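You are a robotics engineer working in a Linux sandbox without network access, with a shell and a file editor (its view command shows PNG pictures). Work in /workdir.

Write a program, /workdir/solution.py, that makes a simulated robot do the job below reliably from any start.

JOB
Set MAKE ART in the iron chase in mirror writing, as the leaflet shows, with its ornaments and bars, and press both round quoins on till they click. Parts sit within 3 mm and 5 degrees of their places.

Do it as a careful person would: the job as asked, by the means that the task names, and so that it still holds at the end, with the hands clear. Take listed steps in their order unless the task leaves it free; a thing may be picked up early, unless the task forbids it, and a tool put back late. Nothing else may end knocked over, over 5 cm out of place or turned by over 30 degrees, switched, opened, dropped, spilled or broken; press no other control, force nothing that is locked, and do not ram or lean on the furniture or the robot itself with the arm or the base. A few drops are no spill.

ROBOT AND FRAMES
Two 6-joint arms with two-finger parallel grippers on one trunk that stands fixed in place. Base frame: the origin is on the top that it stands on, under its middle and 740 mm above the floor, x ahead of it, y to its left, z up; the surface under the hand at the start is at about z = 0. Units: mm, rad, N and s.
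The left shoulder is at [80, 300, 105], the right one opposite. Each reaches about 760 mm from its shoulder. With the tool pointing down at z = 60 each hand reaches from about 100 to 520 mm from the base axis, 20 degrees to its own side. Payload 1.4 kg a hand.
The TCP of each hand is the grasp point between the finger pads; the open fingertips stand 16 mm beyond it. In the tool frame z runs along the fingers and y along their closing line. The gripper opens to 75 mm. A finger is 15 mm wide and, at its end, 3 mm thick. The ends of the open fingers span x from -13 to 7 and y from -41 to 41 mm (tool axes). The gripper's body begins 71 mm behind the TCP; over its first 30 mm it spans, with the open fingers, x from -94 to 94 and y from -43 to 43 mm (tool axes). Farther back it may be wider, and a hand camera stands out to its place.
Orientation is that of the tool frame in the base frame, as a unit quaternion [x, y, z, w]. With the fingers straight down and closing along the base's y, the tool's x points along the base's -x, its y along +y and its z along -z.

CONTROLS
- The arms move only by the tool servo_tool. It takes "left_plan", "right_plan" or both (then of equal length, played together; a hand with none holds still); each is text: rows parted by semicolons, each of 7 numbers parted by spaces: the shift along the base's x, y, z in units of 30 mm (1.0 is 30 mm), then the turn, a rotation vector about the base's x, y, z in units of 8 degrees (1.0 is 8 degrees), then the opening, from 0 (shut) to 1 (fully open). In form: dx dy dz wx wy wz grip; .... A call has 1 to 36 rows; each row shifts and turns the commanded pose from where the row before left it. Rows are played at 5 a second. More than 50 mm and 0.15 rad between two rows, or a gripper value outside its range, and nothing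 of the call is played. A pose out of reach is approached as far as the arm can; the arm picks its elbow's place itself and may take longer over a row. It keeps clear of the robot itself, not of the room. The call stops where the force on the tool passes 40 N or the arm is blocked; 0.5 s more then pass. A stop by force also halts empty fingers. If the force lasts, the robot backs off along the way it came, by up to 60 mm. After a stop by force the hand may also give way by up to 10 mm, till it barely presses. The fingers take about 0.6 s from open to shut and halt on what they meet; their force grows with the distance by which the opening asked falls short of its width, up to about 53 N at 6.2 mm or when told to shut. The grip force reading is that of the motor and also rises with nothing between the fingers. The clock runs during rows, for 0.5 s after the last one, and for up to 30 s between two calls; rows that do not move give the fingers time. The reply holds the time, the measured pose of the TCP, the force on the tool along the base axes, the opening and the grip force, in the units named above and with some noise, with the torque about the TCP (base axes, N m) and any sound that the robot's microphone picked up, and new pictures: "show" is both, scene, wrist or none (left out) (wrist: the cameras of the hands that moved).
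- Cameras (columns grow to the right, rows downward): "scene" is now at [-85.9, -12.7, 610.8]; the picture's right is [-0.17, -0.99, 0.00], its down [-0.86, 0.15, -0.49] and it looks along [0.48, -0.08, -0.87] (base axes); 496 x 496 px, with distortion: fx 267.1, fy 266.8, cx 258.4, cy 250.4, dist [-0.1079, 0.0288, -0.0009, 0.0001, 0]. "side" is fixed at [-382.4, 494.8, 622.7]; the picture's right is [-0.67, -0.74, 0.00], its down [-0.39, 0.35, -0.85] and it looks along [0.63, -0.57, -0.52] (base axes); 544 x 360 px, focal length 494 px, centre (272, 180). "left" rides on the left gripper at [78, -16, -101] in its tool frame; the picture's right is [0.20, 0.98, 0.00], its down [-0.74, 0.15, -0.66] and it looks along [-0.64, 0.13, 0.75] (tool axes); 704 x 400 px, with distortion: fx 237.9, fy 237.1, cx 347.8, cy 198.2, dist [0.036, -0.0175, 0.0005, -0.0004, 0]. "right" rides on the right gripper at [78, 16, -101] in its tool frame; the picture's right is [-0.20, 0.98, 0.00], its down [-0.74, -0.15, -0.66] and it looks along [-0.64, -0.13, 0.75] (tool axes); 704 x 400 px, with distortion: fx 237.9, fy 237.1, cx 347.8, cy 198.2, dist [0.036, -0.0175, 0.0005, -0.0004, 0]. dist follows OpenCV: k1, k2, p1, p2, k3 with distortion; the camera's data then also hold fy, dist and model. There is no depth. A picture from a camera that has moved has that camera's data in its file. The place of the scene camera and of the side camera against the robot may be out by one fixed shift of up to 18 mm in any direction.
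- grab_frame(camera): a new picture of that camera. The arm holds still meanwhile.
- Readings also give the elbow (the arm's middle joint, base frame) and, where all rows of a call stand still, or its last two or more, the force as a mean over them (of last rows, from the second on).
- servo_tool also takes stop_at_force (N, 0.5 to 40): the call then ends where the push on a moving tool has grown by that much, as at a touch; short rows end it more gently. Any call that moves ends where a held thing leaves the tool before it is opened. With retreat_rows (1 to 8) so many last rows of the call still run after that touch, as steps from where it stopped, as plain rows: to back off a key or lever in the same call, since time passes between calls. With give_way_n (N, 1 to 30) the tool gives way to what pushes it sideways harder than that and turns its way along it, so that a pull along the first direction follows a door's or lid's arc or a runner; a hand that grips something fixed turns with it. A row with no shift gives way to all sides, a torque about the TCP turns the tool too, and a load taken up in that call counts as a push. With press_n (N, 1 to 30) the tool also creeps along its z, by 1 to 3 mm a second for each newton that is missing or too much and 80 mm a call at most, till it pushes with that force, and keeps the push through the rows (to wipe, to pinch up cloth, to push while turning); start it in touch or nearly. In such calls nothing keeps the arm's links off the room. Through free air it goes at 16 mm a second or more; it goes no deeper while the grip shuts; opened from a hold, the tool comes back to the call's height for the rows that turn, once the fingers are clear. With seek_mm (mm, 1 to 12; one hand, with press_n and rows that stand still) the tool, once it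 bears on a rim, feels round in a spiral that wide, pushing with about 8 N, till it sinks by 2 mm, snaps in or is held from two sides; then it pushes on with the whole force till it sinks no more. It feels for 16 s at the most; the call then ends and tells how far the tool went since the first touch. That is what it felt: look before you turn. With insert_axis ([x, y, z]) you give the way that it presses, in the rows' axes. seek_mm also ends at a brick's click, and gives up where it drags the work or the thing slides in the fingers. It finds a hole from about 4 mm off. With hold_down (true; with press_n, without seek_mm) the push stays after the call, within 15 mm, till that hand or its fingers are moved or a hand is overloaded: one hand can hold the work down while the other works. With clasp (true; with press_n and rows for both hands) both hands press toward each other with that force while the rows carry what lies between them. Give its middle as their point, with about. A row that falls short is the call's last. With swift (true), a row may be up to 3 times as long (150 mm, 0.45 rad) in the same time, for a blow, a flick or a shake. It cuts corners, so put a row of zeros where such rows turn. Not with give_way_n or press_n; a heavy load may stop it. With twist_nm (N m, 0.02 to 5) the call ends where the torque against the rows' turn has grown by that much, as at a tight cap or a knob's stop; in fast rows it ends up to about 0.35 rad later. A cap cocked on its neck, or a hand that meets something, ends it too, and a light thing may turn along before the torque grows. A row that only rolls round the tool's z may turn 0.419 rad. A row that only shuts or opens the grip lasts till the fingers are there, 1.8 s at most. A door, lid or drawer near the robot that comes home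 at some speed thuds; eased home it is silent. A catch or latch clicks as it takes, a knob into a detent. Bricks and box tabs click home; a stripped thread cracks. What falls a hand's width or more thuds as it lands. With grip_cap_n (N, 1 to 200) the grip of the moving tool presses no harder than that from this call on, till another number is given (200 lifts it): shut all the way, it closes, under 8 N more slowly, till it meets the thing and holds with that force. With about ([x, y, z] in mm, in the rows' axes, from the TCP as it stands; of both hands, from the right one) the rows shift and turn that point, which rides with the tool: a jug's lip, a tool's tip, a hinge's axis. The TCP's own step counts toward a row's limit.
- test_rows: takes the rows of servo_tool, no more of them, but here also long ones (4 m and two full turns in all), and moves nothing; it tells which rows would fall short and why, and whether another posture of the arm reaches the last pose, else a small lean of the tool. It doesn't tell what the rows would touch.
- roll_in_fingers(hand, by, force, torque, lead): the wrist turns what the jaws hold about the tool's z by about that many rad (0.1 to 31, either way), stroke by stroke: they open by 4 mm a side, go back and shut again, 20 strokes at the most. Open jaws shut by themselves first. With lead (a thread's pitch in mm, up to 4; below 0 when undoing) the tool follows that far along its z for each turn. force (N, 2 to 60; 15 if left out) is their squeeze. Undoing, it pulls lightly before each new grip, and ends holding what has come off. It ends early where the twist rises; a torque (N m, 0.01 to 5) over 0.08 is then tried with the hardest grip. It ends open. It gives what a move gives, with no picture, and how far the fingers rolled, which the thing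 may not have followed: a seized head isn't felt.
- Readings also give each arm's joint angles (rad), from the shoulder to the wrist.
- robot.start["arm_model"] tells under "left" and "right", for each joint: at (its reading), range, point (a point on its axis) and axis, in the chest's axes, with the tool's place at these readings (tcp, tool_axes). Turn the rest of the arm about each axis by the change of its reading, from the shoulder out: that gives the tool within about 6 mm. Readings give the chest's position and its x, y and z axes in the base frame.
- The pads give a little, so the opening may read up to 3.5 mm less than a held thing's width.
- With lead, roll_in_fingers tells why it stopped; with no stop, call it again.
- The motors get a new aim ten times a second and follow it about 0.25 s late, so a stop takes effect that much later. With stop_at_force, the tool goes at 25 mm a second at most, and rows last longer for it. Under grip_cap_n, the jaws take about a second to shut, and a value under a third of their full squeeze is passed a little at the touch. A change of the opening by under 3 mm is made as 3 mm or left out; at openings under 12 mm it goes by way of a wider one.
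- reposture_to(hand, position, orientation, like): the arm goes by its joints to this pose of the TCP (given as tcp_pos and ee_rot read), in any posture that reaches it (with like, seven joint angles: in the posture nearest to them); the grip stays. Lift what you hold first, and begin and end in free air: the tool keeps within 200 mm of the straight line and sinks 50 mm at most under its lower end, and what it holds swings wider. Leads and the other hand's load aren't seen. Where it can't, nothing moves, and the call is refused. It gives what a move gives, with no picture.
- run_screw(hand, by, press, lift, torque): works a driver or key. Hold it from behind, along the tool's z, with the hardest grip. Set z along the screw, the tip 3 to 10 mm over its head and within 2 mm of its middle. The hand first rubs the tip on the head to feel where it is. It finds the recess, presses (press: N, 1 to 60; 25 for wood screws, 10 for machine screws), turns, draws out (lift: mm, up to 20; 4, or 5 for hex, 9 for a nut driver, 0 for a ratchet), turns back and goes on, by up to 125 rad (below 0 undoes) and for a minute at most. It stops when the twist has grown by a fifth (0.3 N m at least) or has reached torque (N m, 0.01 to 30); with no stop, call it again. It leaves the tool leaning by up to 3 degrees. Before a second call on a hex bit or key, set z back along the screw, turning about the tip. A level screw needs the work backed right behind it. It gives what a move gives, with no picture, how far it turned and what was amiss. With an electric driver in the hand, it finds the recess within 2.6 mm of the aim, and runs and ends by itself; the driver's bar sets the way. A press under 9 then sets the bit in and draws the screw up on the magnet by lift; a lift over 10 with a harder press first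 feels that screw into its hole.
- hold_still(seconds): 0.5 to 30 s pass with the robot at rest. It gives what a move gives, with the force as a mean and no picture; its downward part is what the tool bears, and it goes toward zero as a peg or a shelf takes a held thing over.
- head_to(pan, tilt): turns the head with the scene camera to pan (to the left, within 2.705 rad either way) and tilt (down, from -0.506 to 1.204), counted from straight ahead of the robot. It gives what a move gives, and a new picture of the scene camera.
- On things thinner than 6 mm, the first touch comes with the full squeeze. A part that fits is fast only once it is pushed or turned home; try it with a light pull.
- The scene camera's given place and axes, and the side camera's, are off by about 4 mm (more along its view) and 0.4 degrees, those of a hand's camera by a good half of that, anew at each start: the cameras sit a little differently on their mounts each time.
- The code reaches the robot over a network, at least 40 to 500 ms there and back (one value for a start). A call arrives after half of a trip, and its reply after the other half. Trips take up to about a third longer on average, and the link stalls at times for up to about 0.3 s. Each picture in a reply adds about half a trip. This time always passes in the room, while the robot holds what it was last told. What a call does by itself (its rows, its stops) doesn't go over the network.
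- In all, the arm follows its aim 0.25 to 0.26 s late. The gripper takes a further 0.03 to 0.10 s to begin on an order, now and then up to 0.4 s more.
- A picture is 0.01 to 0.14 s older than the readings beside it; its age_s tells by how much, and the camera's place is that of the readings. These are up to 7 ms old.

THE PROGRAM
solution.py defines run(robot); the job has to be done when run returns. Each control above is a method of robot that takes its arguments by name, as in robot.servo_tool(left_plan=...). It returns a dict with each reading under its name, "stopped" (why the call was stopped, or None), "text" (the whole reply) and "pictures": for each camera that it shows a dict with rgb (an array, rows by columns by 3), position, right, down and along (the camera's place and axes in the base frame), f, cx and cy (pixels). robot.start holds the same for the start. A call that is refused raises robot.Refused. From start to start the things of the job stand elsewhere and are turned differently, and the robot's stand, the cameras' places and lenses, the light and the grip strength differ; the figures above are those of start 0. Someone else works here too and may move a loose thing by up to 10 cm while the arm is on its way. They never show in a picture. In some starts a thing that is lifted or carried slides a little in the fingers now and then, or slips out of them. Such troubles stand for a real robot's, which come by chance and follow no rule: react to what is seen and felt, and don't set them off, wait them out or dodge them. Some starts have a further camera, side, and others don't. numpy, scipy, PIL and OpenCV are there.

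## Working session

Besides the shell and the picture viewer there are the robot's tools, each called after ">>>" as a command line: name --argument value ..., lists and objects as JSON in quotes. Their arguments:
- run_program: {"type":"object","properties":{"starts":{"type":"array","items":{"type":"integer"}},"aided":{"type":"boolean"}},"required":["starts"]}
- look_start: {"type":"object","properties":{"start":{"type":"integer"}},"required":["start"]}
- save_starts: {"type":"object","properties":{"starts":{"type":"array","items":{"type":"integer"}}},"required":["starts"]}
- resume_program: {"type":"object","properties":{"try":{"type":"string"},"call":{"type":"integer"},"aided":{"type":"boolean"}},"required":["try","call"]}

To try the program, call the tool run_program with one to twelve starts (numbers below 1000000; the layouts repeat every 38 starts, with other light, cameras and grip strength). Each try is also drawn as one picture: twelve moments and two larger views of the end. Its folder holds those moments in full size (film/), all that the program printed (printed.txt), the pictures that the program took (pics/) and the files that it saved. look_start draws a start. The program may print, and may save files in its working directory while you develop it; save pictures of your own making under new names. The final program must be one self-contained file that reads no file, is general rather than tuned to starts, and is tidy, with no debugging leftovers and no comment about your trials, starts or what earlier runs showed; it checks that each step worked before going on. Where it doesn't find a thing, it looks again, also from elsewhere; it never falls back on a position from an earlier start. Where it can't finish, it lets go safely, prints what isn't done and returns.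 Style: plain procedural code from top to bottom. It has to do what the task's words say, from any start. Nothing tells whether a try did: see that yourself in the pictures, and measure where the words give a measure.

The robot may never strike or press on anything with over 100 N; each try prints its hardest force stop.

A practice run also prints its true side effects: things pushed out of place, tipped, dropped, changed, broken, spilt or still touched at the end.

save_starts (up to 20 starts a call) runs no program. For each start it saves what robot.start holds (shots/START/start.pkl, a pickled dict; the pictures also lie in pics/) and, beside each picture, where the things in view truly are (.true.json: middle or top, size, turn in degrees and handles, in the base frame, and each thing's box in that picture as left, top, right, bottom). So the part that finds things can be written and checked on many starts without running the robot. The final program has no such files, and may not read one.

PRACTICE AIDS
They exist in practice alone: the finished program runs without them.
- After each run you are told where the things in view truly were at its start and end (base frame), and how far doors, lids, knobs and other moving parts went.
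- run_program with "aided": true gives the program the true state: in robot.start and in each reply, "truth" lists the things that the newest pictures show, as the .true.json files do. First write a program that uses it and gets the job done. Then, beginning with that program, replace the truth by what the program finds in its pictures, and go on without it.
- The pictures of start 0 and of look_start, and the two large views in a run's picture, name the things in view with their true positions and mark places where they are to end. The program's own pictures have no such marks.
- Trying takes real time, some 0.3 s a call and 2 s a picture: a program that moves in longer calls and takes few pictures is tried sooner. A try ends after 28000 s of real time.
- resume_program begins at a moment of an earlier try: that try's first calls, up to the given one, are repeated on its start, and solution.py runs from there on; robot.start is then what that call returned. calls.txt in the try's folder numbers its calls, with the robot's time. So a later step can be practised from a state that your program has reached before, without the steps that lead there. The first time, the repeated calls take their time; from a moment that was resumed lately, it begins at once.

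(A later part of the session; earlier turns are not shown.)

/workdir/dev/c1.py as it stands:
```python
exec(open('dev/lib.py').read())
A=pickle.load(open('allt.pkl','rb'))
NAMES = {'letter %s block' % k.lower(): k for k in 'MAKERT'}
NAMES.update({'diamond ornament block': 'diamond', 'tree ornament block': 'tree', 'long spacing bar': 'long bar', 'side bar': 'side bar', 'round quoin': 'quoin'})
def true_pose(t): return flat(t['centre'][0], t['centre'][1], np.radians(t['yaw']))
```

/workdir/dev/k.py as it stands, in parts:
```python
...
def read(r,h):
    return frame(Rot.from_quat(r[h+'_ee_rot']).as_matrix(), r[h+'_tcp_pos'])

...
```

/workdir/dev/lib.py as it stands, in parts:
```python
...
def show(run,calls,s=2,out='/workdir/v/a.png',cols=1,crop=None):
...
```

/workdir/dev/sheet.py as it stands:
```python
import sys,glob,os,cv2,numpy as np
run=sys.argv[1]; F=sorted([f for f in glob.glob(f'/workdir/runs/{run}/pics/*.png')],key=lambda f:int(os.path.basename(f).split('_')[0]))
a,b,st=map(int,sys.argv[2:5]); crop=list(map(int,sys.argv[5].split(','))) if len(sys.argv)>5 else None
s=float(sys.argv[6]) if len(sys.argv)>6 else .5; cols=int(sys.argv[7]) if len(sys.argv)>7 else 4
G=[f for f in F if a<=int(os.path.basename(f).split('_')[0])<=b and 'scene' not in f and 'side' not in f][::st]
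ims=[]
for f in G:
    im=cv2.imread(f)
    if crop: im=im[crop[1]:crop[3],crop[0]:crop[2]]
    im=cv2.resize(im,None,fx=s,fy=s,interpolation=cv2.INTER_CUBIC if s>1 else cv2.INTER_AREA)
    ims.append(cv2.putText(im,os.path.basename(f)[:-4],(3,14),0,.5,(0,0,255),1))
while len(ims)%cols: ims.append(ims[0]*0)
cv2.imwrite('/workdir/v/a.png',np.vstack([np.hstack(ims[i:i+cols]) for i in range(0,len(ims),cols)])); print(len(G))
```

View /workdir/runs/052_start3014/film.png

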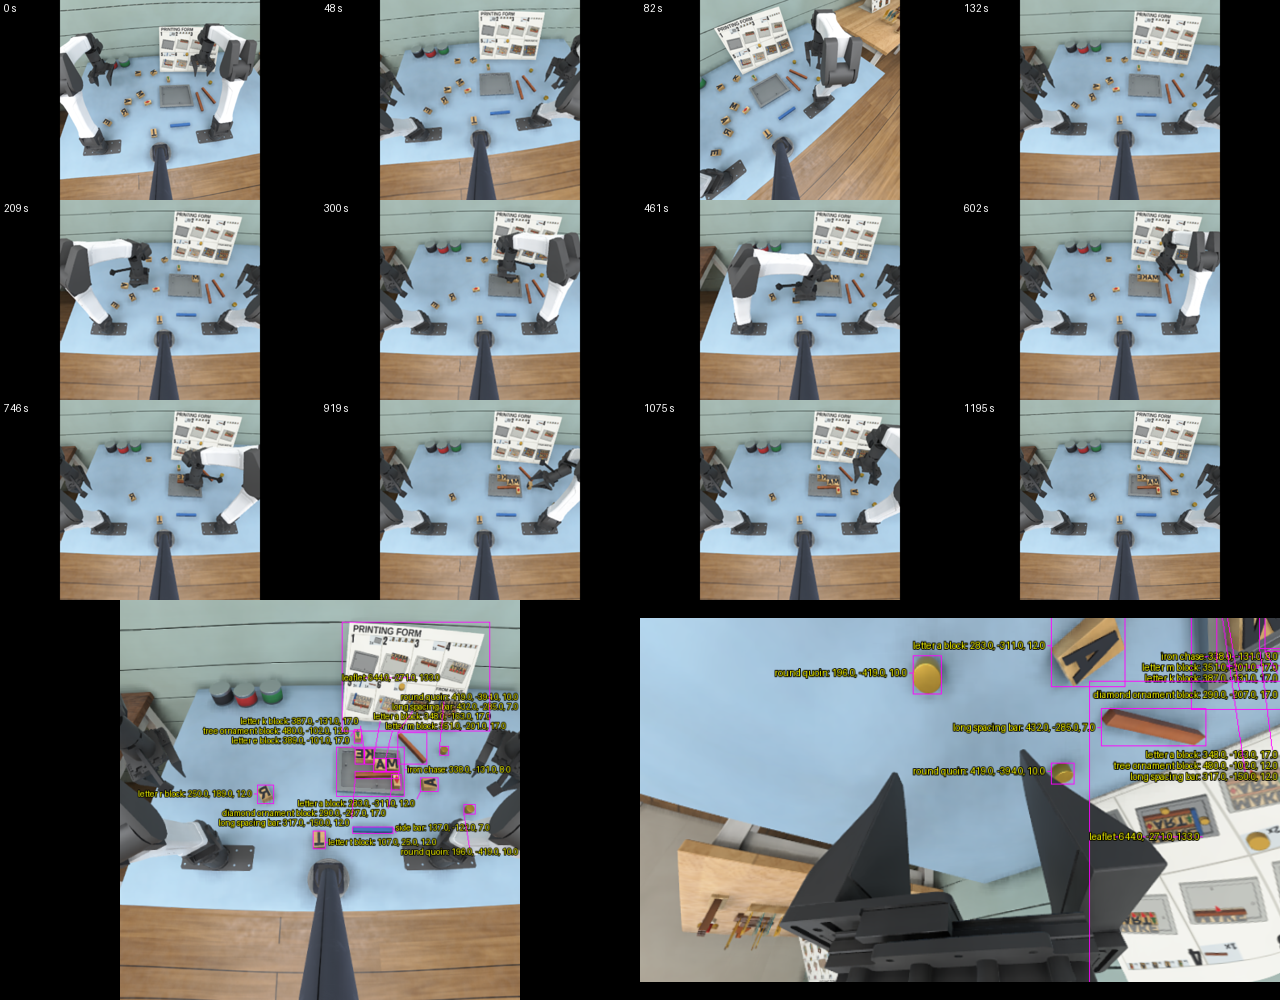

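```bash
cd /workdir && cut -c1-170 runs/052_start3014/trace.txt | sed -n '/ROUGH \[ 379/,/look #98/p'; python3 - <<'E'
import pickle
T=pickle.load(open('/workdir/runs/052_start3014/truths.pkl','rb'))
print(type(T), len(T))
for c,t in (T.items() if isinstance(T,dict) else T):
    if 505<=c<=540:
        print(c,[(x['name'][:10],x['centre'],x['yaw'],x['tilt']) for x in t if x['name'].startswith(('letter a','letter m','long','diam'))])
E
python3 dev/sheet.py 052_start3014 90 110 1 0,0,704,400 .55 3; ls runs/052_start3014/pics | tail -20
```

```text
[519 871s] ROUGH [ 379.45 -159.69   46.82] -72.12
[520 874s]   send right [ 397.53 -188.38  109.67] lag [  1. -14.  11.  -9.   1.  10.] F [2.05, 0.59, 0.5] open 74.9 0.2
[520 874s]  travel right 3.87 [8, 8, 28, 28] 0
[521 881s]   send right [ 379.09 -160.89   91.94] lag [ -4. -13.  13. -10.  -0. -11.] F [1.6, 0.68, 0.1] open 74.9 0.1
[521 881s]  settle 0 1.35 20.12 False
[522 882s]   send right [ 377.71 -160.9    71.48] lag [ -5. -14.  12. -12.   8.  -0.] F [4.55, 1.53, 1.0] open 74.9 0.0
[522 882s]  settle 1 1.28 -0.31 True
[522 882s]  settle 0 1.28 24.69 True
[523 885s]   send right [ 382.09 -159.19   47.47] lag [-4. 16.  6.  9.  6.  8.] F [-0.04, 0.28, 1.3] open 74.9 0.0
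[523 885s]  settle 1 3.02 0.65 True
[524 886s]   send right [ 381.2  -159.59   46.59] lag [-3. 13.  6. 12.  4.  9.] F [-0.37, 0.53, 0.52] open 74.9 0.1
[524 886s]  settle 2 1.95 -0.23 True
[525 888s]   send right [ 378.12 -159.95   45.33] lag [-3.  9.  6.  1.  0.  7.] F [-1.2, -0.08, 0.24] open 22.6 57.1
[526 890s]   send right [ 377.36 -160.32   76.69] lag [ -1.  11. -12.   5.  -1.   6.] F [-4.11, -0.94, -1.94] open 22.6 57.2
[526 890s]  travel right 0.78 [8, 8, 28, 28] 0
[527 894s]   send right [ 307.44 -279.97   56.47] lag [ -6. -18.  15. -16.  -1.  14.] F [4.32, 1.49, 0.73] open 22.6 57.4
[528 895s]   send right [ 307.44 -279.97   56.47] lag [ -6. -17.  14. -14.  -1.  13.] F [3.01, 0.77, 0.34] open 22.6 57.0
[528 895s]  look #98 right
<class 'list'> 753
2
765_right.json
765_right.png
771_right.json
771_right.png
776_right.json
776_right.png
781_right.json
781_right.png
786_right.json
786_right.png
791_right.json
791_right.png
796_right.json
796_right.png
801_right.json
801_right.png
806_right.json
806_right.png
811_scene.json
811_scene.pngTraceback (most recent call last):
  File "<stdin>", line 4, in <module>
ValueError: too many values to unpack (expected 2)
```

```bash
cd /workdir && cat src/50_move.py
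```

```text
# ---------------------------------------------------------------- moving an arm

def read_joints(hand, reply):
    return ik(hand, frame(Rotation.from_quat(reply[hand + '_ee_rot']).as_matrix(), reply[hand + '_tcp_pos']))


def new_arm(hand, reply):
    """q is the joints' reading, aim their command, and play what the links lag behind the reading. troubles are
    postures in which a step went wrong, and levels are points of the table as this arm has measured them."""
    q, first = read_joints(hand, reply), 6 * HANDS.index(hand)
    return Record(hand=hand, slots=slice(first, first + 6), q=q, aim=q.copy(), play=np.zeros(6),
                  mount=frame(rot(MOUNT[hand][0]), MOUNT[hand][1]), opening=reply[hand + '_opening'],
                  asked=75., load=None, troubles=[], levels=[], parked=False, rest=.6 * np.sign(BASE[hand][1]))


def true_joints(job, arm):
    return arm.q + job.belief[arm.slots] + arm.play


def tool_pose(job, arm):
    return fk(arm.hand, true_joints(job, arm))


def lose(job, part, pose, why='lost sight of the %s'):
    """Forgets a part that may not be where it was thought to be, and notes where to look for it."""
    job.parts = [other for other in job.parts if other is not part]
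    job.lost_at = pose[:3, 3] * (1, 1, 0)
    job.lost_kinds.add(part.kind)
    for arm in job.arms.values():
        if arm.load is part:
            arm.load = None
    raise Setback(why % part.kind)


def rows_for(hand, a, b):
    step = twist_between(fk(hand, a), fk(hand, b))
    return int(max(np.linalg.norm(step[:3]) / 38, np.linalg.norm(step[3:]) / .125)) + 1


def rows_through(arm, commands):
    """The plan that takes the arm's command through these joint angles, one row for each."""
    poses = [fk(arm.hand, q) for q in [arm.aim, *commands]]
    rows = [np.r_[(b[:3, 3] - a[:3, 3]) / 30, np.degrees(turn_of(b[:3, :3] @ a[:3, :3].T)) / 8, arm.asked / 75]
            for a, b in zip(poses, poses[1:])]
    return {arm.hand + '_plan': '; '.join(' '.join('%.5f' % value for value in row) for row in rows)}


def playable(job, arm, commands):
    """How many of these joint commands the robot would play before the arm came too near to its own body."""
    places = np.array([fk(arm.hand, q)[:3, 3] for q in commands])
    if np.abs(np.subtract(commands, arm.aim)).max() == 0 or distances(places, robot_boxes()).min() > 170:
        return len(commands)
    short = re.search(r'fall short: row (\d+)', job.robot.test_rows(**rows_through(arm, commands))['text'])
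    return int(short[1]) - 1 if short else len(commands)


def send(job, arm, commands, still=2, **options):
    """Plays one row for each of the joint commands, then rows that stand still, and takes the readings."""
    stops = [arm.aim] + [np.clip(q, JOINT_LOW, JOINT_HIGH) for q in commands]
    commands = [q for a, b in zip(stops, stops[1:]) for q in np.linspace(a, b, rows_for(arm.hand, a, b) + 1)[1:]]
    commands += [stops[-1]] * still
    while commands:
        batch, commands = commands[:36], commands[36:]
        count = playable(job, arm, batch)
        barred, batch = count < len(batch), batch[:count] or [arm.aim]
        reply = job.robot.servo_tool(**rows_through(arm, batch), **options)
        q = read_joints(arm.hand, reply)
        arm.play = np.clip(arm.play - q + arm.q, -BACKLASH, BACKLASH)
        arm.q, arm.opening, arm.parked = q, reply[arm.hand + '_opening'], False
        arm.aim = q if reply['stopped'] else batch[-1]
        trace('send', job, arm, reply)  #D
        if barred: trace('say', job, 'BARRED', count)  #D
        job.clicked |= re.search('heard:.*(snap|click)', reply['text']) is not None
        reply['stopped'] = reply['stopped'] or barred or 'out of reach' in reply['text']
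        if reply['stopped']:
            break
    if arm.load is not None and arm.asked == 0:
        if reply['stopped'] and still > 1:
            send(job, arm, [], still=1)
        if arm.opening < arm.load.width - 7:
            job.fallen = arm.load.kind
            lose(job, arm.load, tool_pose(job, arm), 'the %s slipped out of the fingers')
    return reply


def friction(arm, q):
    return FRICTION + PER_REACH * np.linalg.norm(fk(arm.hand, q)[:2, 3] - BASE[arm.hand][:2])


def follow(job, arm, path, ease_off=True):
    """Takes the arm through true joint angles, with commands that make up for friction and backlash.
    ease_off first takes back what the command lies beyond something that the hand has met."""
    here, play, lead, commands = true_joints(job, arm), arm.play, arm.aim - arm.q, []
    if ease_off:
        lead = np.clip(lead, *1.5 * friction(arm, here))
    for q in path:
        step, (back, forth) = q - here, friction(arm, q)
        moving = np.abs(step) > (.0008, .001, .0015, .0015, .002, .003)
        needed = np.where(step > 0, np.maximum(forth, lead - step / 2), np.minimum(back, lead - step / 2))
        lead, play = np.where(moving, needed, lead), np.where(moving, -np.sign(step) * BACKLASH, play)
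        if not commands:
            commands.append(here - job.belief[arm.slots] - play + lead)
        here = np.where(moving, q, here)
        commands.append(here - job.belief[arm.slots] - play + lead)
    return send(job, arm, commands)


def runs_free(arm):
    """Notes that the hand touches nothing, so that the command can't lie much beyond the friction."""
    lead, band = arm.aim - arm.q, friction(arm, arm.q)
    arm.aim = arm.q + np.clip(.8 * lead + .2 * np.clip(lead, *band), *2.5 * band)


def slacken(job, arm):
    """Puts the command of each joint in the middle of its friction, where the joint holds best."""
    send(job, arm, [arm.q + friction(arm, arm.q).mean(0)])


def straight(hand, start, goal, step):
    """Joint angles along the straight line between two poses of the tool, so many mm apart."""
    way, turn = goal[:3, 3] - start[:3, 3], turn_of(goal[:3, :3] @ start[:3, :3].T)
    count = int(max(np.linalg.norm(way) / step, np.linalg.norm(turn) / .06)) + 1
    return list(ik(hand, np.array([frame(rot(turn * share) @ start[:3, :3], start[:3, 3] + way * share)
                                   for share in np.linspace(0, 1, count + 1)[1:]])))


def glide(job, arm, goal, step=8., ease_off=True):
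    return follow(job, arm, straight(arm.hand, tool_pose(job, arm), goal, step), ease_off)


def fine_joints(hand, q, goal, slack=0.):
    """Joint angles that give the fingertips their place and turn in goal while base and elbow stay as in q, and
    the shoulder too if that leaves the height within slack. The hand tilts a little, but as friction holds those
    joints fast, the move ends more exactly than one of all joints."""
    for which in (WRIST, WRIST + SHOULDER):
        found = q.copy()
        for _ in range(4):
            pose, origins, axes = chain(hand, found)
            tip = apply(pose, TIP)
            off = np.r_[turn_of(goal[:3, :3] @ pose[:3, :3].T)[2], apply(goal, TIP) - tip]
            slopes = np.c_[axes[:, 2], np.cross(axes, tip - origins)][which, :len(which)]
            found[which] += np.clip(np.linalg.solve(slopes.T, off[:len(which)]), -.2, .2)
        if abs(off[3]) < slack:
            break
    return found


def above(arm, goal, up):
    """The pose so far over the goal from which a fine move gets there without a tilt."""
    return fk(arm.hand, fine_joints(arm.hand, ik(arm.hand, goal), raised(goal, up)))


def creep(job, arm, goal, which=SHOULDER + WRIST, slack=0., ease_off=True):
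    """Makes a fine move, or only the share that some joints have in it."""
    here = true_joints(job, arm)
    there = np.where(np.isin(range(6), which), fine_joints(arm.hand, here, goal, slack), here)
    rows = int(np.linalg.norm((fk(arm.hand, there) - fk(arm.hand, here))[:3, 3]) / 4) + 1
    return follow(job, arm, np.linspace(here, there, rows + 1)[1:], ease_off)


def miss(job, arm, goal):
    """How far the fingertips are from a pose, sideways and upward. A turn counts as it shows 50 mm away."""
    pose = tool_pose(job, arm)
    off, turn = apply(pose, TIP) - apply(goal, TIP), turn_of(pose[:3, :3] @ goal[:3, :3].T)
    return max(np.linalg.norm(off[:2]), 50 * abs(turn[2])), off[2]


def settle(job, arm, goal, within, slack=2.5):
    """Moves the tool to a pose and corrects it by the readings. Tells whether it got there or met something."""
    for attempt in range(6):
        aside, over = miss(job, arm, goal)
        fine = fine_joints(arm.hand, true_joints(job, arm), goal, slack)
        near = np.linalg.norm(twist_between(goal, fk(arm.hand, fine))[3:]) < .03 + .008 * attempt
        trace('settle', job, arm, attempt, aside, over, near)  #D
        if near and aside < within + .3 * attempt and abs(over) < slack + .2 * attempt:
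            return True
        if attempt == 5 or attempt > 0 and over > slack + (6.5 if attempt == 1 else 2.5):
            trace('say', job, 'BLOCKED' if attempt < 5 else 'UNSETTLED', aside, over)  #D
            return aside < within + 3 and abs(over) < slack + 2.5
        if near:
            reply = creep(job, arm, goal, slack=slack, ease_off=attempt == 0)
        else:
            reply = glide(job, arm, goal, ease_off=attempt == 0)
        if reply['stopped']:
            return False


def lead_for(hand, q, point, force):
    """How far the commands must lie beyond the joints for a point of the tool to push with a force."""
    pose, origins, axes = chain(hand, q)
    return np.cross(axes, apply(pose, point) - origins) @ force / STIFFNESS


def bear(job, arm, point, force):
    """Pushes with a point of the tool with a force, given along the base's axes, and eases off again."""
    lead = lead_for(arm.hand, true_joints(job, arm), point, force)
    ramp = list(np.linspace(0, 1, int(np.linalg.norm(force) / 3) + 4)[1:])
    rest = arm.q + np.clip(arm.aim - arm.q, *friction(arm, arm.q))
    if send(job, arm, [rest + share * lead for share in ramp + [1] * 4 + ramp[::-2]] + [arm.q])['stopped']:
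        send(job, arm, np.linspace(arm.aim, arm.q, 5)[1:])


def set_opening(job, arm, opening):
    arm.asked = float(np.clip(opening, 0, 75))
    return send(job, arm, [], still=4)


def balls_of(arm):
    balls = hand_balls(arm.hand, max(arm.opening, arm.asked))
    return balls if arm.load is None else np.vstack([balls, part_balls(arm.load.kind, arm.load.in_hand)])


def swing(hand, start, goal, balls):
    """Poses from start to goal, even in the joints and in the height of the hand's lowest point."""
    q0, q1 = ik(hand, start), ik(hand, goal)
    coarse = [fk(hand, q) for q in np.linspace(q0, q1, 7)]
    need = max(max(np.linalg.norm(d[:3]) / 30, np.linalg.norm(d[3:]) / .115)
               for d in map(twist_between, coarse, coarse[1:]))
    count = int(6 * need) + 1
    heights = np.linspace(lowest(start, balls), lowest(goal, balls), count + 1)
    poses = [fk(hand, q) for q in np.linspace(q0, q1, count + 1)]
    return [raised(T, height - lowest(T, balls)) for T, height in zip(poses, heights)][1:]


def drawn_in(hand, pose, balls, radius, height):
    """The pose pulled toward the arm's foot, with the hand's lowest point at a height."""
    wrist = apply(pose, WRIST_AT) - BASE[hand]
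    inward = wrist[:2] * min(0, radius / np.linalg.norm(wrist[:2]) - 1)
    return shift(*inward, height - lowest(pose, balls)) @ pose


def folded(arm, yaw, height=35., lean=.2):
    return tool(BASE[arm.hand] + rot([0, 0, yaw]) @ (185, 0, height), yaw, lean)


def find_route(job, arm, goal, beyond=()):
    """Joint angles that take the hand over the things on the table and round the tall ones, or None.
    The robot must allow them, and the joint angles beyond as well."""
    start, balls = tool_pose(job, arm), balls_of(arm)
    berths = [(boxes, min(wanted, clearance([start, goal], balls, boxes) - 1))
              for boxes, wanted in [(obstacles(job, arm), 8), (job.tins, 8)] + [([b], 28) for b in job.furniture]]
    wrist_berth = min(22, wrist_room(job, arm.hand, [start, goal]).min() - 1)
    routes = [[]] + [[drawn_in(arm.hand, T, balls, radius, height) for T in ends]
                     for height in (45, 80, 130) for radius in (600, 380, 320, 260, 200)
                     for ends in ([start], [goal], [start, goal])]
    routes += [[folded(arm, ik(arm.hand, T)[0], *high) for T in (start, goal)] for high in ((120, .5), (260, 1.1))]
    best, found = -.7, None
    for route in routes:
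        stops = [start] + route + [goal]
        poses = [T for a, b in zip(stops, stops[1:]) for T in swing(arm.hand, a, b, balls)]
        if not reachable(job, arm, poses, .01).all():
            continue
        spare = min((clearance(poses, balls, boxes) - berth) / max(berth, 8) for boxes, berth in berths)
        spare = min(spare, (wrist_room(job, arm.hand, poses).min() - wrist_berth) / 22)
        if spare > best:
            joints = list(ik(arm.hand, np.array(poses)))
            some = joints[::-1 - len(joints) // 28][::-1]
            count = playable(job, arm, np.array(some + list(beyond)) - job.belief[arm.slots])
            if count == len(some) + len(beyond):
                best, found = spare, joints
            if best >= 0 or len(some) - 1 <= count < len(some) + len(beyond):
                break
    trace('travel', job, arm, best, [round(berth) for _, berth in berths], route)  #D
    return found


def travel(job, arm, goal):
    """Takes the hand to a pose by a clear route. Tells whether it got there."""
    joints = find_route(job, arm, goal)
    if joints is None:
        return False
    joints = [true_joints(job, arm)] + joints
    eased = [np.mean(joints[:2], 0)] + joints[1:-1] + [np.mean(joints[-2:], 0), joints[-1]]
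    arrived = not follow(job, arm, eased)['stopped'] and np.abs(miss(job, arm, goal)).max() < 15
    if arrived:
        runs_free(arm)
    return arrived


def rise(job, arm, height=40.):
    """Lifts the hand straight up till its lowest point is at that height, at first by a fine move."""
    for short in (2, 6):
        here, pose = true_joints(job, arm), tool_pose(job, arm)
        lift = height - lowest(pose, balls_of(arm))
        if lift > short:
            far = lift > 18 and reachable(job, arm, [raised(pose, lift)], .01)[0]
            first = fine_joints(arm.hand, here, raised(pose, 15 if far else lift))
            rest = straight(arm.hand, fk(arm.hand, first), raised(pose, lift), 10) if far else []
            if follow(job, arm, list(np.linspace(here, first, 4)[1:]) + rest)['stopped']:
                outward = rot([0, 0, here[0]]) @ (4 * short, 0, 0)
                glide(job, arm, shift(*outward) @ raised(pose, lift))


def park(job, arm):
    """Folds an arm away to its own side."""
    if arm.parked:
        return
    rise(job, arm)
    side, balls = np.sign(BASE[arm.hand][1]), balls_of(arm)
    for need in (45, 20):
        for yaw in side * np.array([.6, .9, .3, 1.2, 1.5, 0]):
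            goal = folded(arm, yaw)
            if clearance([goal], balls, obstacles(job)) > need and travel(job, arm, goal):
                arm.parked, arm.rest = True, yaw
                return
    raise GiveUp('the %s arm finds no way to its resting place' % arm.hand)


def use(job, hand):
    """The arm to work with, once the other one is out of the way."""
    park(job, job.arms[HANDS[1 - HANDS.index(hand)]])
    job.hand = hand
    return job.arms[hand]
```

```bash
cd /workdir && cat dev/hooks.py | head -90; python3 - <<'E'
import pickle
T=pickle.load(open('/workdir/runs/052_start3014/truths.pkl','rb'))
print(type(T[0]), len(T[0]))
print(str(T[520])[:600])
E
```

```text
import pickle, time
np.set_printoptions(suppress=True, linewidth=220, precision=2)
DEV = Record(truths=[], data=[], log=open('trace.txt', 'w'), calls=0, pics=0, views=[], last=None, truth=None, t0=time.time(), t=0)
def say(*a):
    print('[%d %.0fs]' % (DEV.calls, DEV.t), *[round(x, 2) if isinstance(x, float) else x for x in a], file=DEV.log); DEV.log.flush()
class Spy:
    def __init__(self, robot): self.r = robot; self.start = robot.start; self.Refused = robot.Refused
    def __getattr__(self, name):
        def call(**k):
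            reply = getattr(self.r, name)(**k); DEV.calls += 1; DEV.t = reply.get('t', DEV.t); DEV.last = reply
            DEV.pics += len(reply.get('pictures') or {})
            if reply.get('truth'): DEV.truth = reply['truth']; DEV.truths.append((DEV.calls, DEV.pics, reply['truth']))
            extra = [l for l in reply['text'].split('\n') if not l.startswith(('t:', 'taken', 'stops so far', 'left_', 'right_', 'chest', 'head pan', 'left joints allow', 'right joints allow'))]
            if extra: say('TEXT', name, extra)
            return reply
        return call
def trace(what, job, *a):
    if what == 'send':
        arm, r = a; h = arm.hand
        DEV.data.append((h, arm.q, arm.aim, r.get(h + '_mean force'), r[h + '_wrist_force'], r[h + '_ft_torque'], DEV.calls))
        say('  send', h, tool_pose(job, arm)[:3, 3], 'lag', (1e3 * (arm.aim - arm.q)).round(0), 'F', r.get(h + '_mean force'), 'open', r[h + '_opening'], r[h + '_grip_force'])
    elif what == 'settle': say(' settle', *a[1:])
    elif what == 'travel': say(' travel', a[0].hand, a[1], a[2], len(a[3]))
    elif what == 'look':
        a[1].call = DEV.pics; say(' look #%d' % DEV.pics, a[0].hand if a[0] else 'scene')
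    elif what == 'fit':
        view, kind, fit, doubt = a
        say(' fit', kind, 'share', fit.share, fit.count, 'd', fit.twist * [1, 1, 1, 1e3, 1e3, 1e3], 'sd', np.sqrt(np.diag(fit.doubt)) * [1, 1, 1, 1e3, 1e3, 1e3], 'at', fit.pose[:3, 3], np.degrees(yaw_of(fit.pose)))
        DEV.views.append(dict(call=view.call, kind=kind, K=view.K, dist=view.dist, cam=view.pose, pose=fit.pose, share=fit.share, hand=view.arm.hand if view.arm else 'scene'))
    elif what == 'state':
        pickle.dump({k: v for k, v in vars(job).items() if k != 'robot'}, open('state_%04d.pkl' % DEV.calls, 'wb')); say('STATE', *a)
        pickle.dump(DEV.truths, open('truths.pkl', 'wb'))
        pickle.dump(DEV.views, open('views.pkl', 'wb')); open('npics.txt', 'w').write(str(DEV.pics)); pickle.dump(DEV.data, open('data.pkl', 'wb'))
    elif what == 'end':
        if DEV.truth: judge(job)
        open('npics.txt', 'w').write(str(DEV.pics)); pickle.dump(DEV.truths, open('truths.pkl', 'wb'))
    else: say(*a)
def judge(job):
    T = job.robot.head_to(pan=0., tilt=1.1)['truth']
    C = next((true_pose(t) for t in T if t['name'] == 'iron chase'), None)
    if C is None: return say('JUDGE no chase')
    C = flat(*C[:2, 3], yaw_of(C) + np.pi * (abs(wrap(yaw_of(C) - yaw_of(job.chase))) > 1.5))
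    worst, out = 0, []
    for k, place in enumerate(PLACES):
        c = [(np.linalg.norm((inv(C) @ true_pose(t))[:2, 3] - place[1:3]), i) for i, t in enumerate(T) if NAMES.get(t['name']) == place[0]]
        if not c: out.append(place[0] + ' unseen'); continue
        d, i = min(c); t = T[i]; P = inv(C) @ true_pose(t)
        yaw = 0 if place[0] == 'quoin' else np.degrees(wrap(yaw_of(P) - place[3], np.pi if place[0] in HALF_TURN_ALIKE else 2 * np.pi))
        worst = max(worst, d)
        if d > 2.3 or abs(yaw) > 3 or t['tilt'] or t['foot_top_z'][0] != 5: out.append('%s %s yaw %.0f tilt %s z %s' % (place[0], P[:2, 3] - place[1:3], yaw, t['tilt'], t['foot_top_z']))
    say('JUDGE worst', worst, out)
NAMES = {'letter %s block' % k.lower(): k for k in 'MAKERT'}
NAMES.update({'diamond ornament block': 'diamond', 'tree ornament block': 'tree', 'long spacing bar': 'long bar', 'side bar': 'side bar', 'round quoin': 'quoin'})
def true_pose(t): return flat(t['centre'][0], t['centre'][1], np.radians(t['yaw']))
def load_job(robot, path, more=0):
    job = new_job(robot); vars(job).update(pickle.load(open(path, 'rb'))); DEV.calls = int(path[-8:-4]) + more
    return job
<class 'tuple'> 3
(521, 97, [{'name': 'iron chase', 'centre': [338.0, -131.0, 8.0], 'size': [205.0, 168.0, 15.0], 'yaw': -94.0, 'tilt': 0, 'foot_top_z': [0.0, 15.0]}, {'name': 'letter m block', 'centre': [382.0, -202.0, 17.0], 'size': [40.0, 42.0, 23.0], 'yaw': -94.0, 'tilt': 0, 'foot_top_z': [5.0, 28.0]}, {'name': 'letter a block', 'centre': [394.0, -161.0, 40.0], 'size': [34.0, 42.0, 23.0], 'yaw': -116.0, 'tilt': 0, 'foot_top_z': [28.0, 52.0]}, {'name': 'letter k block', 'centre': [387.0, -132.0, 17.0], 'size': [33.0, 42.0, 23.0], 'yaw': -94.0, 'tilt': 0, 'foot_top_z': [5.0, 28.0]}, {'name': 'letter e block',
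```

```bash
cd /workdir && cat > dev/w9.py <<'E'
import pickle,sys
T=pickle.load(open(f'/workdir/runs/{sys.argv[1]}/truths.pkl','rb')); a,b=int(sys.argv[2]),int(sys.argv[3]); last={}
for c,p,t in T:
    cur={}
    for x in t: cur.setdefault(x['name'],[]).append((x['centre'],x['yaw'],x['tilt']))
    if a<=c<=b:
        ch={k[:12]:v for k,v in cur.items() if k in last and sorted(v)!=sorted(last[k]) or k not in last}
        if ch: print(c,p,ch)
    last.update(cur)
E
python3 dev/w9.py 052_start3014 505 540 | cut -c1-700; cat > /tmp/s.py <<'E'
exec(open('/workdir/dev/lib.py').read())
show('052_start3014',[94,95,96,97,98,99],1,cols=2)
E
python3 /tmp/s.py
```

```text
509 93 {'letter a blo': [([280.0, 43.0, 51.0], 150.0, 0), ([385.0, -165.0, 17.0], -94.0, 0)]}
511 94 {'letter a blo': [([395.0, -161.0, 52.0], -116.0, 0), ([385.0, -165.0, 17.0], -94.0, 0)]}
512 94 {'letter a blo': [([394.0, -161.0, 40.0], -116.0, 0), ([385.0, -165.0, 17.0], -94.0, 0)], 'diamond orna': [([325.0, -209.0, 17.0], 86.0, 0)]}
523 97 {'letter m blo': [([382.0, -202.0, 17.0], -93.0, 0)], 'letter a blo': [([412.0, -170.0, 37.0], -84.0, 71), ([380.0, -165.0, 17.0], -92.0, 0)], 'letter k blo': [([387.0, -132.0, 17.0], -93.0, 0)], 'letter e blo': [([389.0, -101.0, 17.0], -93.0, 0)], 'diamond orna': [([322.0, -209.0, 17.0], 87.0, 0)], 'long spacing': [([432.0, -285.0, 7.0], -150.0, 0), ([352.0, -152.0, 12.0], -92.0, 0)]}
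524 97 {'letter a blo': [([412.0, -170.0, 36.0], -84.0, 74), ([379.0, -165.0, 17.0], -92.0, 0)], 'letter k blo': [([387.0, -131.0, 17.0], -93.0, 0)]}
525 97 {'letter m blo': [([351.0, -201.0, 17.0], -93.0, 0)], 'letter a blo': [([387.0, -181.0, 35.0], -73.0, 90), ([349.0, -163.0, 17.0], -93.0, 0)], 'diamond orna': [([290.0, -207.0, 17.0], 87.0, 0)], 'long spacing': [([432.0, -285.0, 7.0], -150.0, 0), ([317.0, -150.0, 12.0], -88.0, 0)]}
526 97 {'letter a blo': [([386.0, -181.0, 67.0], -73.0, 90), ([348.0, -163.0, 17.0], -94.0, 0)]}
527 97 {'letter a blo': [([326.0, -285.0, 46.0], -1.0, 91), ([348.0, -163.0, 17.0], -94.0, 0)]}
529 98 {'letter a blo': [([326.0, -285.0, 25.0], -1.0, 90), ([348.0, -163.0, 17.0], -94.0, 0)]}
530 98 {'letter a blo': [([325.0, -284.0, 22.0], -1.0, 90), ([348.0, -163.0, 17.0], -94.0, 0)]}
531 98 {'letter a blo': [([325.0, -285.0, 21.0], -1.0, 90), ([348.0, -163.0, 17.0], -94.0, 0)]}
```

View /workdir/v/a.png

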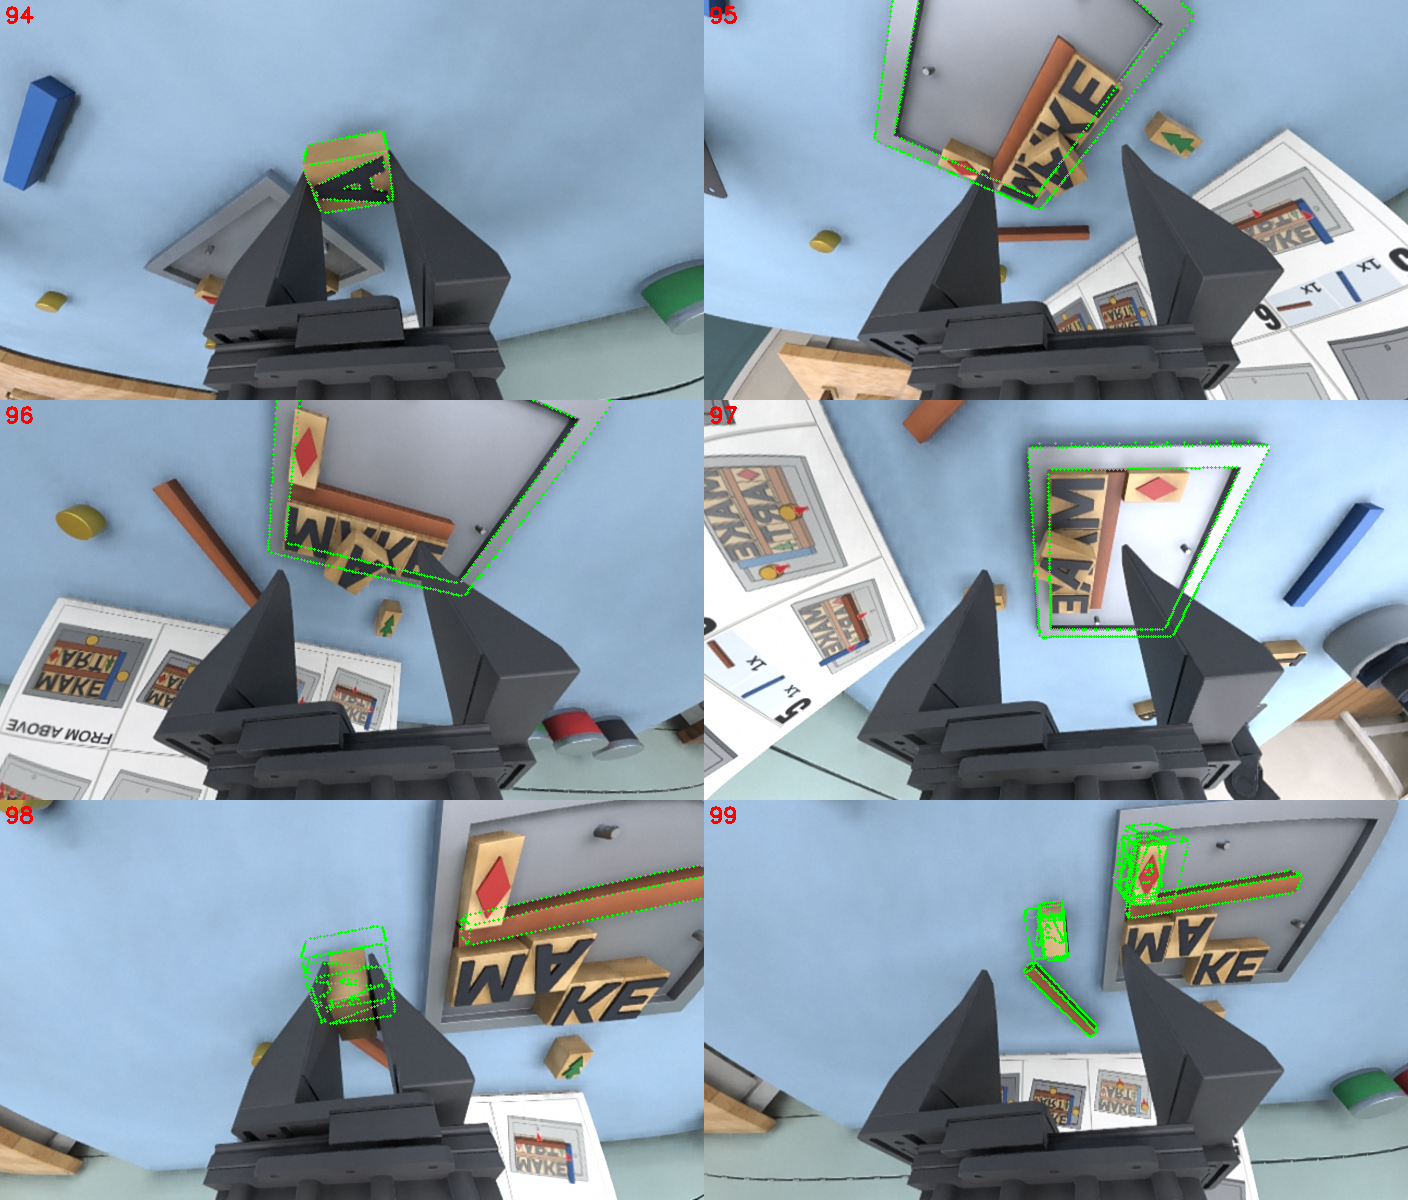

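```bash
cd /workdir && cat dev/fake.py | head -60; grep -v -E "send|TEXT|settle" runs/052_start3018/trace.txt | cut -c1-170 | sed -n '/DROP side bar/,/lost sight/p' | head -60
```

```text
exec(open('dev/c1.py').read())
LOG=[]
def trace(what, job, *a):
    if what=='say' and a[0] in ('SETBACK','CANNOT work at','BARRED'): LOG.append(' '.join(str(x) for x in a)[:70])
    if what=='say' and a[0]=='PLAN': LOG.append('%s:%s%.0f%s'%(a[1][:4],a[2][0],a[6],'' if a[7] is None else '>'))
    if what=='travel' and a[1]<0: LOG.append('(route %s %.2f)'%(a[0].hand[0],a[1]))
class Fake:
    class Refused(Exception): pass
    def __init__(s,st,leaf):
        s.start=st;s.q={h:read_joints(h,st) for h in HANDS};s.cmd=dict(s.q);s.open={h:75. for h in HANDS};s.leaf=leaf;s.least=(999,);s.calls=0;s.tests=0
    def rows(s,k):
        h=[h for h in HANDS if h+'_plan' in k][0];T=fk(h,s.cmd[h]);out=[]
        for r in k[h+'_plan'].split(';'):
            r=np.array(r.split(),float);T=frame(rot(np.radians(r[3:6]*8))@T[:3,:3],T[:3,3]+30*r[:3]);out.append((ik(h,T),T,r[6]*75))
        assert len(out)<=36
        return h,out
    def bad(s,h,T): return foot_room(h,T[None])[0]<-3 or clearance([T],hand_balls(h,0)[-30:],robot_boxes()[:9])<0
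    def test_rows(s,**k):
        h,out=s.rows(k);s.tests+=1
        for n,(q,T,o) in enumerate(out):
            if s.bad(h,T): return {'text':'would fall short: row %d'%(n+1)}
        return {'text':'ok'}
    def servo_tool(s,**k):
        h,out=s.rows(k);s.calls+=1;arm=s.job.arms[h];text=''
        for q,T,o in out:
            s.cmd[h]=q;back,forth=friction(arm,q);s.q[h]=np.clip(s.q[h],q-forth,q-back)
            s.open[h]=o if o>0 or s.width is None else s.width-1.5
            if s.pressing: continue
            P,pts,_=chain(h,s.q[h]);fore=np.linspace(pts[2],pts[3],6)
            c=min(clearance([P],hand_balls(h,s.open[h]),s.leaf),distances(fore,s.leaf).min()-30,distances(pts[4:5]+50*_[4],s.leaf).min()-55)
            s.least=min(s.least,(round(c,1),s.calls,h))
        T=fk(h,s.q[h])
        return {h+'_ee_rot':Rotation.from_matrix(T[:3,:3]).as_quat(),h+'_tcp_pos':T[:3,3],h+'_opening':s.open[h],'stopped':None,'text':'heard: click' if s.pressing else ''}
def sim(s,chase_shift=(0,0)):
    global look,see_chase,see_loose,see_seated,see_held,note_parts,bear,pick,let_go,search_table
    st=pickle.load(open(f'shots/{s}/start.pkl','rb'));LOG.clear()
    job=Record(robot=None,arms={h:new_arm(h,st) for h in HANDS},belief=np.zeros(21),doubt=np.diag(FIRST_DOUBT**2),parts=[],hand='left',bare=np.zeros(GROUND.shape[:2],bool),chase=np.eye(4),lost_at=None,chase_lost=False,clicked=False,lost_kinds=set())
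    v=scene_view(job,st);assert find_leaflet(job,[v]);note_ground(job,v)
    leaf=[box(inv(job.furniture[0][0]),(-212,0,-5),(212,312,0)),job.furniture[1]]
    R=job.robot=Fake(st,leaf);R.job=job;R.width=None;R.pressing=False
    look=lambda job,arm:0
    see_chase=see_loose=see_seated=see_held=lambda *a:True
    note_parts=search_table=lambda *a:None
    def bear(job,arm,point,force):
        R.pressing=True;send(job,arm,[],still=1);R.pressing=False
    def pick(job,part,plan):
        R.width=plan.grip.width;PICK(job,part,plan)
    def let_go(job,arm,o):
        R.width=None;LET(job,arm,o)
    try:
        for arm in job.arms.values(): park(job,arm);LOG.append('rest %.1f'%arm.rest)
        LOG.append('least %s'%(R.least,))
        if MODE=='park': return
        job.chase=[true_pose(t) for t in A[s] if 'chase' in t['name']][0]
        for hand in HANDS: LOG.append('cal %d'%len(calibrate(job,hand)))
        job.parts=[new_part(NAMES[t['name']],true_pose(t)) for t in A[s] if t['name'] in NAMES]
        for p in job.parts:
            if not any(look_pose(job,a,p.pose[:3,3]) is not None for a in job.arms.values()): LOG.append('NOLOOK '+p.kind)
        job.bare=cv2.morphologyEx(job.bare.astype(np.uint8),cv2.MORPH_CLOSE,np.ones((15,15),np.uint8))>0
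        set_form(job);stand_back(job)
[656 1419s] DROP side bar 11 [ 59.17 -13.92  -0.  ]
[657 1422s] SETBACK the side bar was let go
[658 1424s]  travel right 1.69 [8, 8, 28, 28] 0
[660 1431s]  look #125 right
[660 1431s]  fit chase share 0.95 218 d [ 2.   -0.2   0.03  0.65 -2.46 -3.13] sd [0.13 0.13 0.3  3.47 2.46 2.18] at [350.74   2.6    0.03] 6.73
[660 1431s]  travel right 4.01 [8, 8, 28, 28] 0
[662 1436s]  look #126 right
[662 1436s]  fit chase share 0.86 153 d [-0.09 -0.47  0.42  2.06  0.02 -2.55] sd [0.37 0.12 0.27 3.28 3.13 2.09] at [349.78   2.3    0.42] 6.64
[662 1436s]  travel right 2.85 [8, 8, 28, 28] 0
[664 1441s]  look #127 right
[664 1441s]  fit chase share 0.88 239 d [ 0.07 -1.19 -1.38  0.01 -0.6  -1.5 ] sd [0.15 0.22 0.2  2.51 3.1  1.78] at [350.02   1.46  -1.38] 6.65
[664 1441s] TRUE [([423.0, -9.0, 35.0], -57.0, 0, [28.0, 42.0])]
[664 1441s] FALLEN side bar [420.08  -3.46  35.06] 3220 0.48498374 2.04
[665 1444s]  travel right 3.17 [8, 8, 28, 28] 0
[667 1448s]  look #128 right
[667 1448s]  fit quoin share 0.81 57 d [-0.65 -0.37 -0.57 -0.41  0.14 -0.07] sd [  1.42   0.22   1.24   5.93   5.83 133.34] at [ 479.31 -134.59    0.07] -17.6
[667 1448s] bore 0.018469572
[667 1448s] STATE 11 side bar
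[668 1448s]  travel right 4.61 [8, 8, 28, 28] 0
[671 1457s]  look #129 scene
[672 1460s]  look #130 scene
[673 1462s]  look #131 scene
[674 1462s]  travel right 6.99 [8, 8, 28, 28] 0
[677 1468s]  look #132 right
[678 1468s]  travel right 12.82 [8, 8, 28, 28] 0
[681 1474s]  look #133 right
[682 1474s]  travel right 5.03 [8, 8, 28, 28] 0
[685 1479s]  look #134 right
[686 1479s]  travel right 4.11 [8, 8, 28, 28] 0
[689 1488s]  look #135 right
[689 1488s]  fit quoin share 0.91 63 d [-0.68 -0.29 -0.92 -0.05  0.61  0.01] sd [  1.2    0.3    1.25   6.     5.9  133.34] at [ 480.36 -135.62   -0.29] -8.63
[689 1488s] bore 0.019155025
[690 1488s]  travel right 4.16 [8, 8, 28, 28] 0
[693 1494s]  travel left 6.94 [8, 8, 28, 28] 0
[696 1500s]  look #136 left
[697 1500s]  travel left 6.97 [8, 8, 28, 28] 0
[700 1505s]  look #137 left
[701 1505s]  travel left 7.6 [8, 8, 28, 28] 0
[704 1511s]  look #138 left
[704 1511s]  travel left 3.41 [8, 8, 28, 28] 0
[706 1520s]  look #139 left
[706 1520s]  travel left 2.76 [8, 8, 28, 28] 0
[708 1524s]  look #140 left
[708 1524s]  travel left 2.91 [8, 8, 28, 28] 0
[710 1528s]  look #141 left
[711 1528s]  travel left 3.74 [8, 8, 28, 28] 0
[714 1536s]  look #142 scene
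[715 1538s]  look #143 scene
[716 1541s]  look #144 scene
[717 1541s]  travel left 7.16 [8, 8, 28, 28] 0
[720 1549s]  look #145 left
[720 1549s]  travel left 17.3 [8, 8, 28, 28] 0
[722 1553s]  look #146 left
[722 1553s]  travel left 10.71 [8, 8, 28, 28] 0
[724 1558s]  look #147 left
[725 1558s]  travel left 6.68 [8, 8, 28, 28] 0
[728 1564s]  travel right 6.85 [8, 8, 28, 28] 0
[731 1570s]  look #148 right
[732 1570s]  travel right 13.98 [8, 8, 28, 28] 0
[735 1575s]  look #149 right
```

```bash
cd /workdir && cat src/40_room.py
```

```text
# ---------------------------------------------------------------- room for the hand

def finger_points(opening):
    """Points all over both fingers, in the tool's frame."""
    points = []
    for height in (0, 2, 4, 7, 10, 13, 16, 19, 23, 28, 36, 46, 52, 59, 70):
        thick = np.interp(height, (0, 28.5, 62, 70), (3, 7.5, 21.4, 26))
        back = np.interp(height, (0, 8, 36, 46, 59, 70), (-2, -11, -37, -52, -80, -92))
        for x in np.linspace(back, 6.5, int(min((6.5 - back) / 4, 6)) + 2):
            points += [(x, side * (opening / 2 + depth), 16 - height) for side in (-1, 1) for depth in (0, thick)]
    return np.array(points)


def hand_balls(hand, opening):
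    """The hand and wrist as rows of centre and radius, in the tool's frame."""
    fingers = finger_points(opening)
    body = [(x, y, -87, 20) for x in (-74, -52, -30, -8) for y in (-44, -22, 0, 22, 44)]
    body += [(-44, 0, z, 42) for z in (-130, -165, -200, -240)]
    body += [(*MOUNT[hand][1], 18), (50, MOUNT[hand][1][1], -110, 14), (20, MOUNT[hand][1][1], -115, 14)]
    return np.vstack([np.c_[fingers, np.zeros(len(fingers))], body])


def part_balls(kind, pose):
    """Points on a part's lower and upper rim, as balls without radius."""
    x, y, z = np.array(SIZE[kind]) * (.5, .5, 1)
    rims = [circle(0, 0, h, x, 16) if kind == 'quoin' else outline(corners(x, y, h), 4) for h in (0, z)]
    points = np.vstack([rim[:, :3] for rim in rims] + ([] if kind == 'quoin' else [corners(x, y, 0)]))
    return np.c_[apply(pose, points), np.zeros(len(points))]


def middle_of(kind, pose):
    return apply(pose, (0, 0, SIZE[kind][2] / 2))


def toppled(part):
    return part.pose[2, 2] < .7


def grounded(kind, R, point=(0, 0, 0)):
    """The pose of a part that is turned by R and touches the level of a point, with its middle over that point."""
    rims = part_balls(kind, np.eye(4))[:, :3] * (1, 1, GLYPH_TOP / BLOCK_TOP if kind in GLYPHS else 1)
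    return frame(R, point - middle_of(kind, frame(R)) * (1, 1, 0) - (0, 0, (rims @ R[2]).min()))


def at_rest(kind, pose, level=0.):
    """The pose in which a part comes to lie on a level, on the side that is lowest now."""
    if pose[2, 2] > .7:
        return levelled(pose, level)
    up = pose[2, :3]
    side = up * (1, 1, 0) if kind == 'quoin' and abs(up[2]) < .7 else up * (np.abs(up) == np.abs(up).max())
    R = pose[:3, :3] @ rot(np.cross(side / np.linalg.norm(side), up))
    return grounded(kind, R, np.r_[middle_of(kind, pose)[:2], level])


def lie_of(part):
    """The pose of a part as it lies, without its place and its turn about the upright."""
    R = at_rest(part.kind, part.pose)[:3, :3]
    x, y, _ = R[:, 2 if abs(R[2, 2]) < .7 else 0]
    return grounded(part.kind, rot([0, 0, -np.arctan2(y, x)]) @ R)


def distances(points, boxes):
    """How far each point is from the nearest box; inside one it is below zero."""
    least = np.full(points.shape[:-1], np.inf)
    for into, low, high in boxes:
        local = apply(into, points)
        beyond = np.maximum(low - local, local - high)
        least = np.minimum(least, np.linalg.norm(np.maximum(beyond, 0), axis=-1) + np.minimum(beyond.max(-1), 0))
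    return least


def clearance(poses, balls, boxes):
    """The least distance between the boxes and the balls, carried to each of the poses."""
    return (distances(np.array([apply(T, balls[:, :3]) for T in poses]), boxes) - balls[:, 3]).min()


def lowest(pose, balls):
    return (apply(pose, balls[:, :3])[:, 2] - balls[:, 3]).min()


def robot_boxes():
    """The mast of the head and the feet of the arms."""
    boxes = [box(flat(0, 0, yaw), (-52, -52, -50), (52, 22, 60)) for yaw in np.arange(8) * np.pi / 4]
    boxes.append(box(frame(rot([0, -.28, 0]), (0, 0, 40)), (-32, -32, 0), (32, 32, 600)))
    for hand in HANDS:
        foot = shift(*BASE[hand][:2], 0)
        boxes += [box(foot, (-52, -52, -50), (52, 52, 150)), box(foot, (-42, -105, -50), (42, 105, 22))]
    return boxes


def drawn_back(boxes, part):
    """The boxes, each made so much narrower that it is clear of a part which seems to reach into it."""
    rim = part_balls(part.kind, part.pose)[:, :3] * (1, 1, 0)
    backs = [max(0., 5 - distances(rim, [one]).min()) * np.array([1, 1, 0]) for one in boxes]
    return [(into, low + back, high - back) for (into, low, high), back in zip(boxes, backs)]


def pose_of(job, part):
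    return part.pose if part.seat is None else job.chase @ part.seat


def obstacles(job, arm=None, near=None, without=None):
    """Boxes for all that the arm's hand must not meet; with near, parts far from that point are left out."""
    boxes = drawn_back(robot_boxes(), without) if without is not None and without.seat is None else robot_boxes()
    boxes += job.furniture + chase_boxes(job.chase)[:4]
    boxes += [box(flat(*BASE[other.hand][:2], other.rest), (-170, -65, 125), (265, 65, 480))
              for other in job.arms.values() if arm is not None and other is not arm]
    boxes += [box(job.chase, (x - 3, y - 3, 0), (x + 3, y + 3, PIN_TOP)) for x, y in PINS]
    for part in job.parts:
        if part is without or part.held:
            continue
        pose = pose_of(job, part)
        if near is None or np.linalg.norm(pose[:2, 3] - near[:2]) < 220:
            into, low, high = part_box(part.kind, pose)
            boxes.append((into, low, high + (0, 0, 1.5 if part.kind in GLYPHS else 0)))
    return boxes


def foot_room(hand, poses):
    """About how much nearer to the foot of an arm the robot would let this hand come, at each of the poses."""
    balls = np.array([(-20, 22, -54, 108), (-20, -22, -54, 108), (*MOUNT[hand][1], 76), (-2, 0, 6, 75)])
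    points = np.einsum('pij,nj->pni', poses[:, :3, :3], balls[:, :3]) + poses[:, None, :3, 3]
    points -= np.where(points[..., 1:2] > 0, BASE['left'], BASE['right'])
    points[..., 2] = np.maximum(points[..., 2] - 19, 0)
    return (np.linalg.norm(points, axis=2) - balls[:, 3]).min(1)


def wrist_room(job, hand, poses):
    """How far the housing that stands out ahead of the wrist is from the leaflet and the wall, at each pose."""
    poses = np.array(poses)
    joints = ik(hand, poses)
    yaw, pitch = joints[:, 0], joints[:, 1:4].sum(1)
    ahead = np.c_[np.cos(yaw) * np.cos(pitch), np.sin(yaw) * np.cos(pitch), -np.sin(pitch)]
    return distances(poses[:, :3, :3] @ WRIST_AT + poses[:, :3, 3] + 50 * ahead, job.furniture) - 55


def reachable(job, arm, poses, margin=.04):
    poses = np.array(poses)
    return (joint_room(ik(arm.hand, poses) - job.belief[arm.slots]) > margin) & (foot_room(arm.hand, poses) > -20)


def raised(pose, by):
    return shift(0, 0, by) @ pose
```

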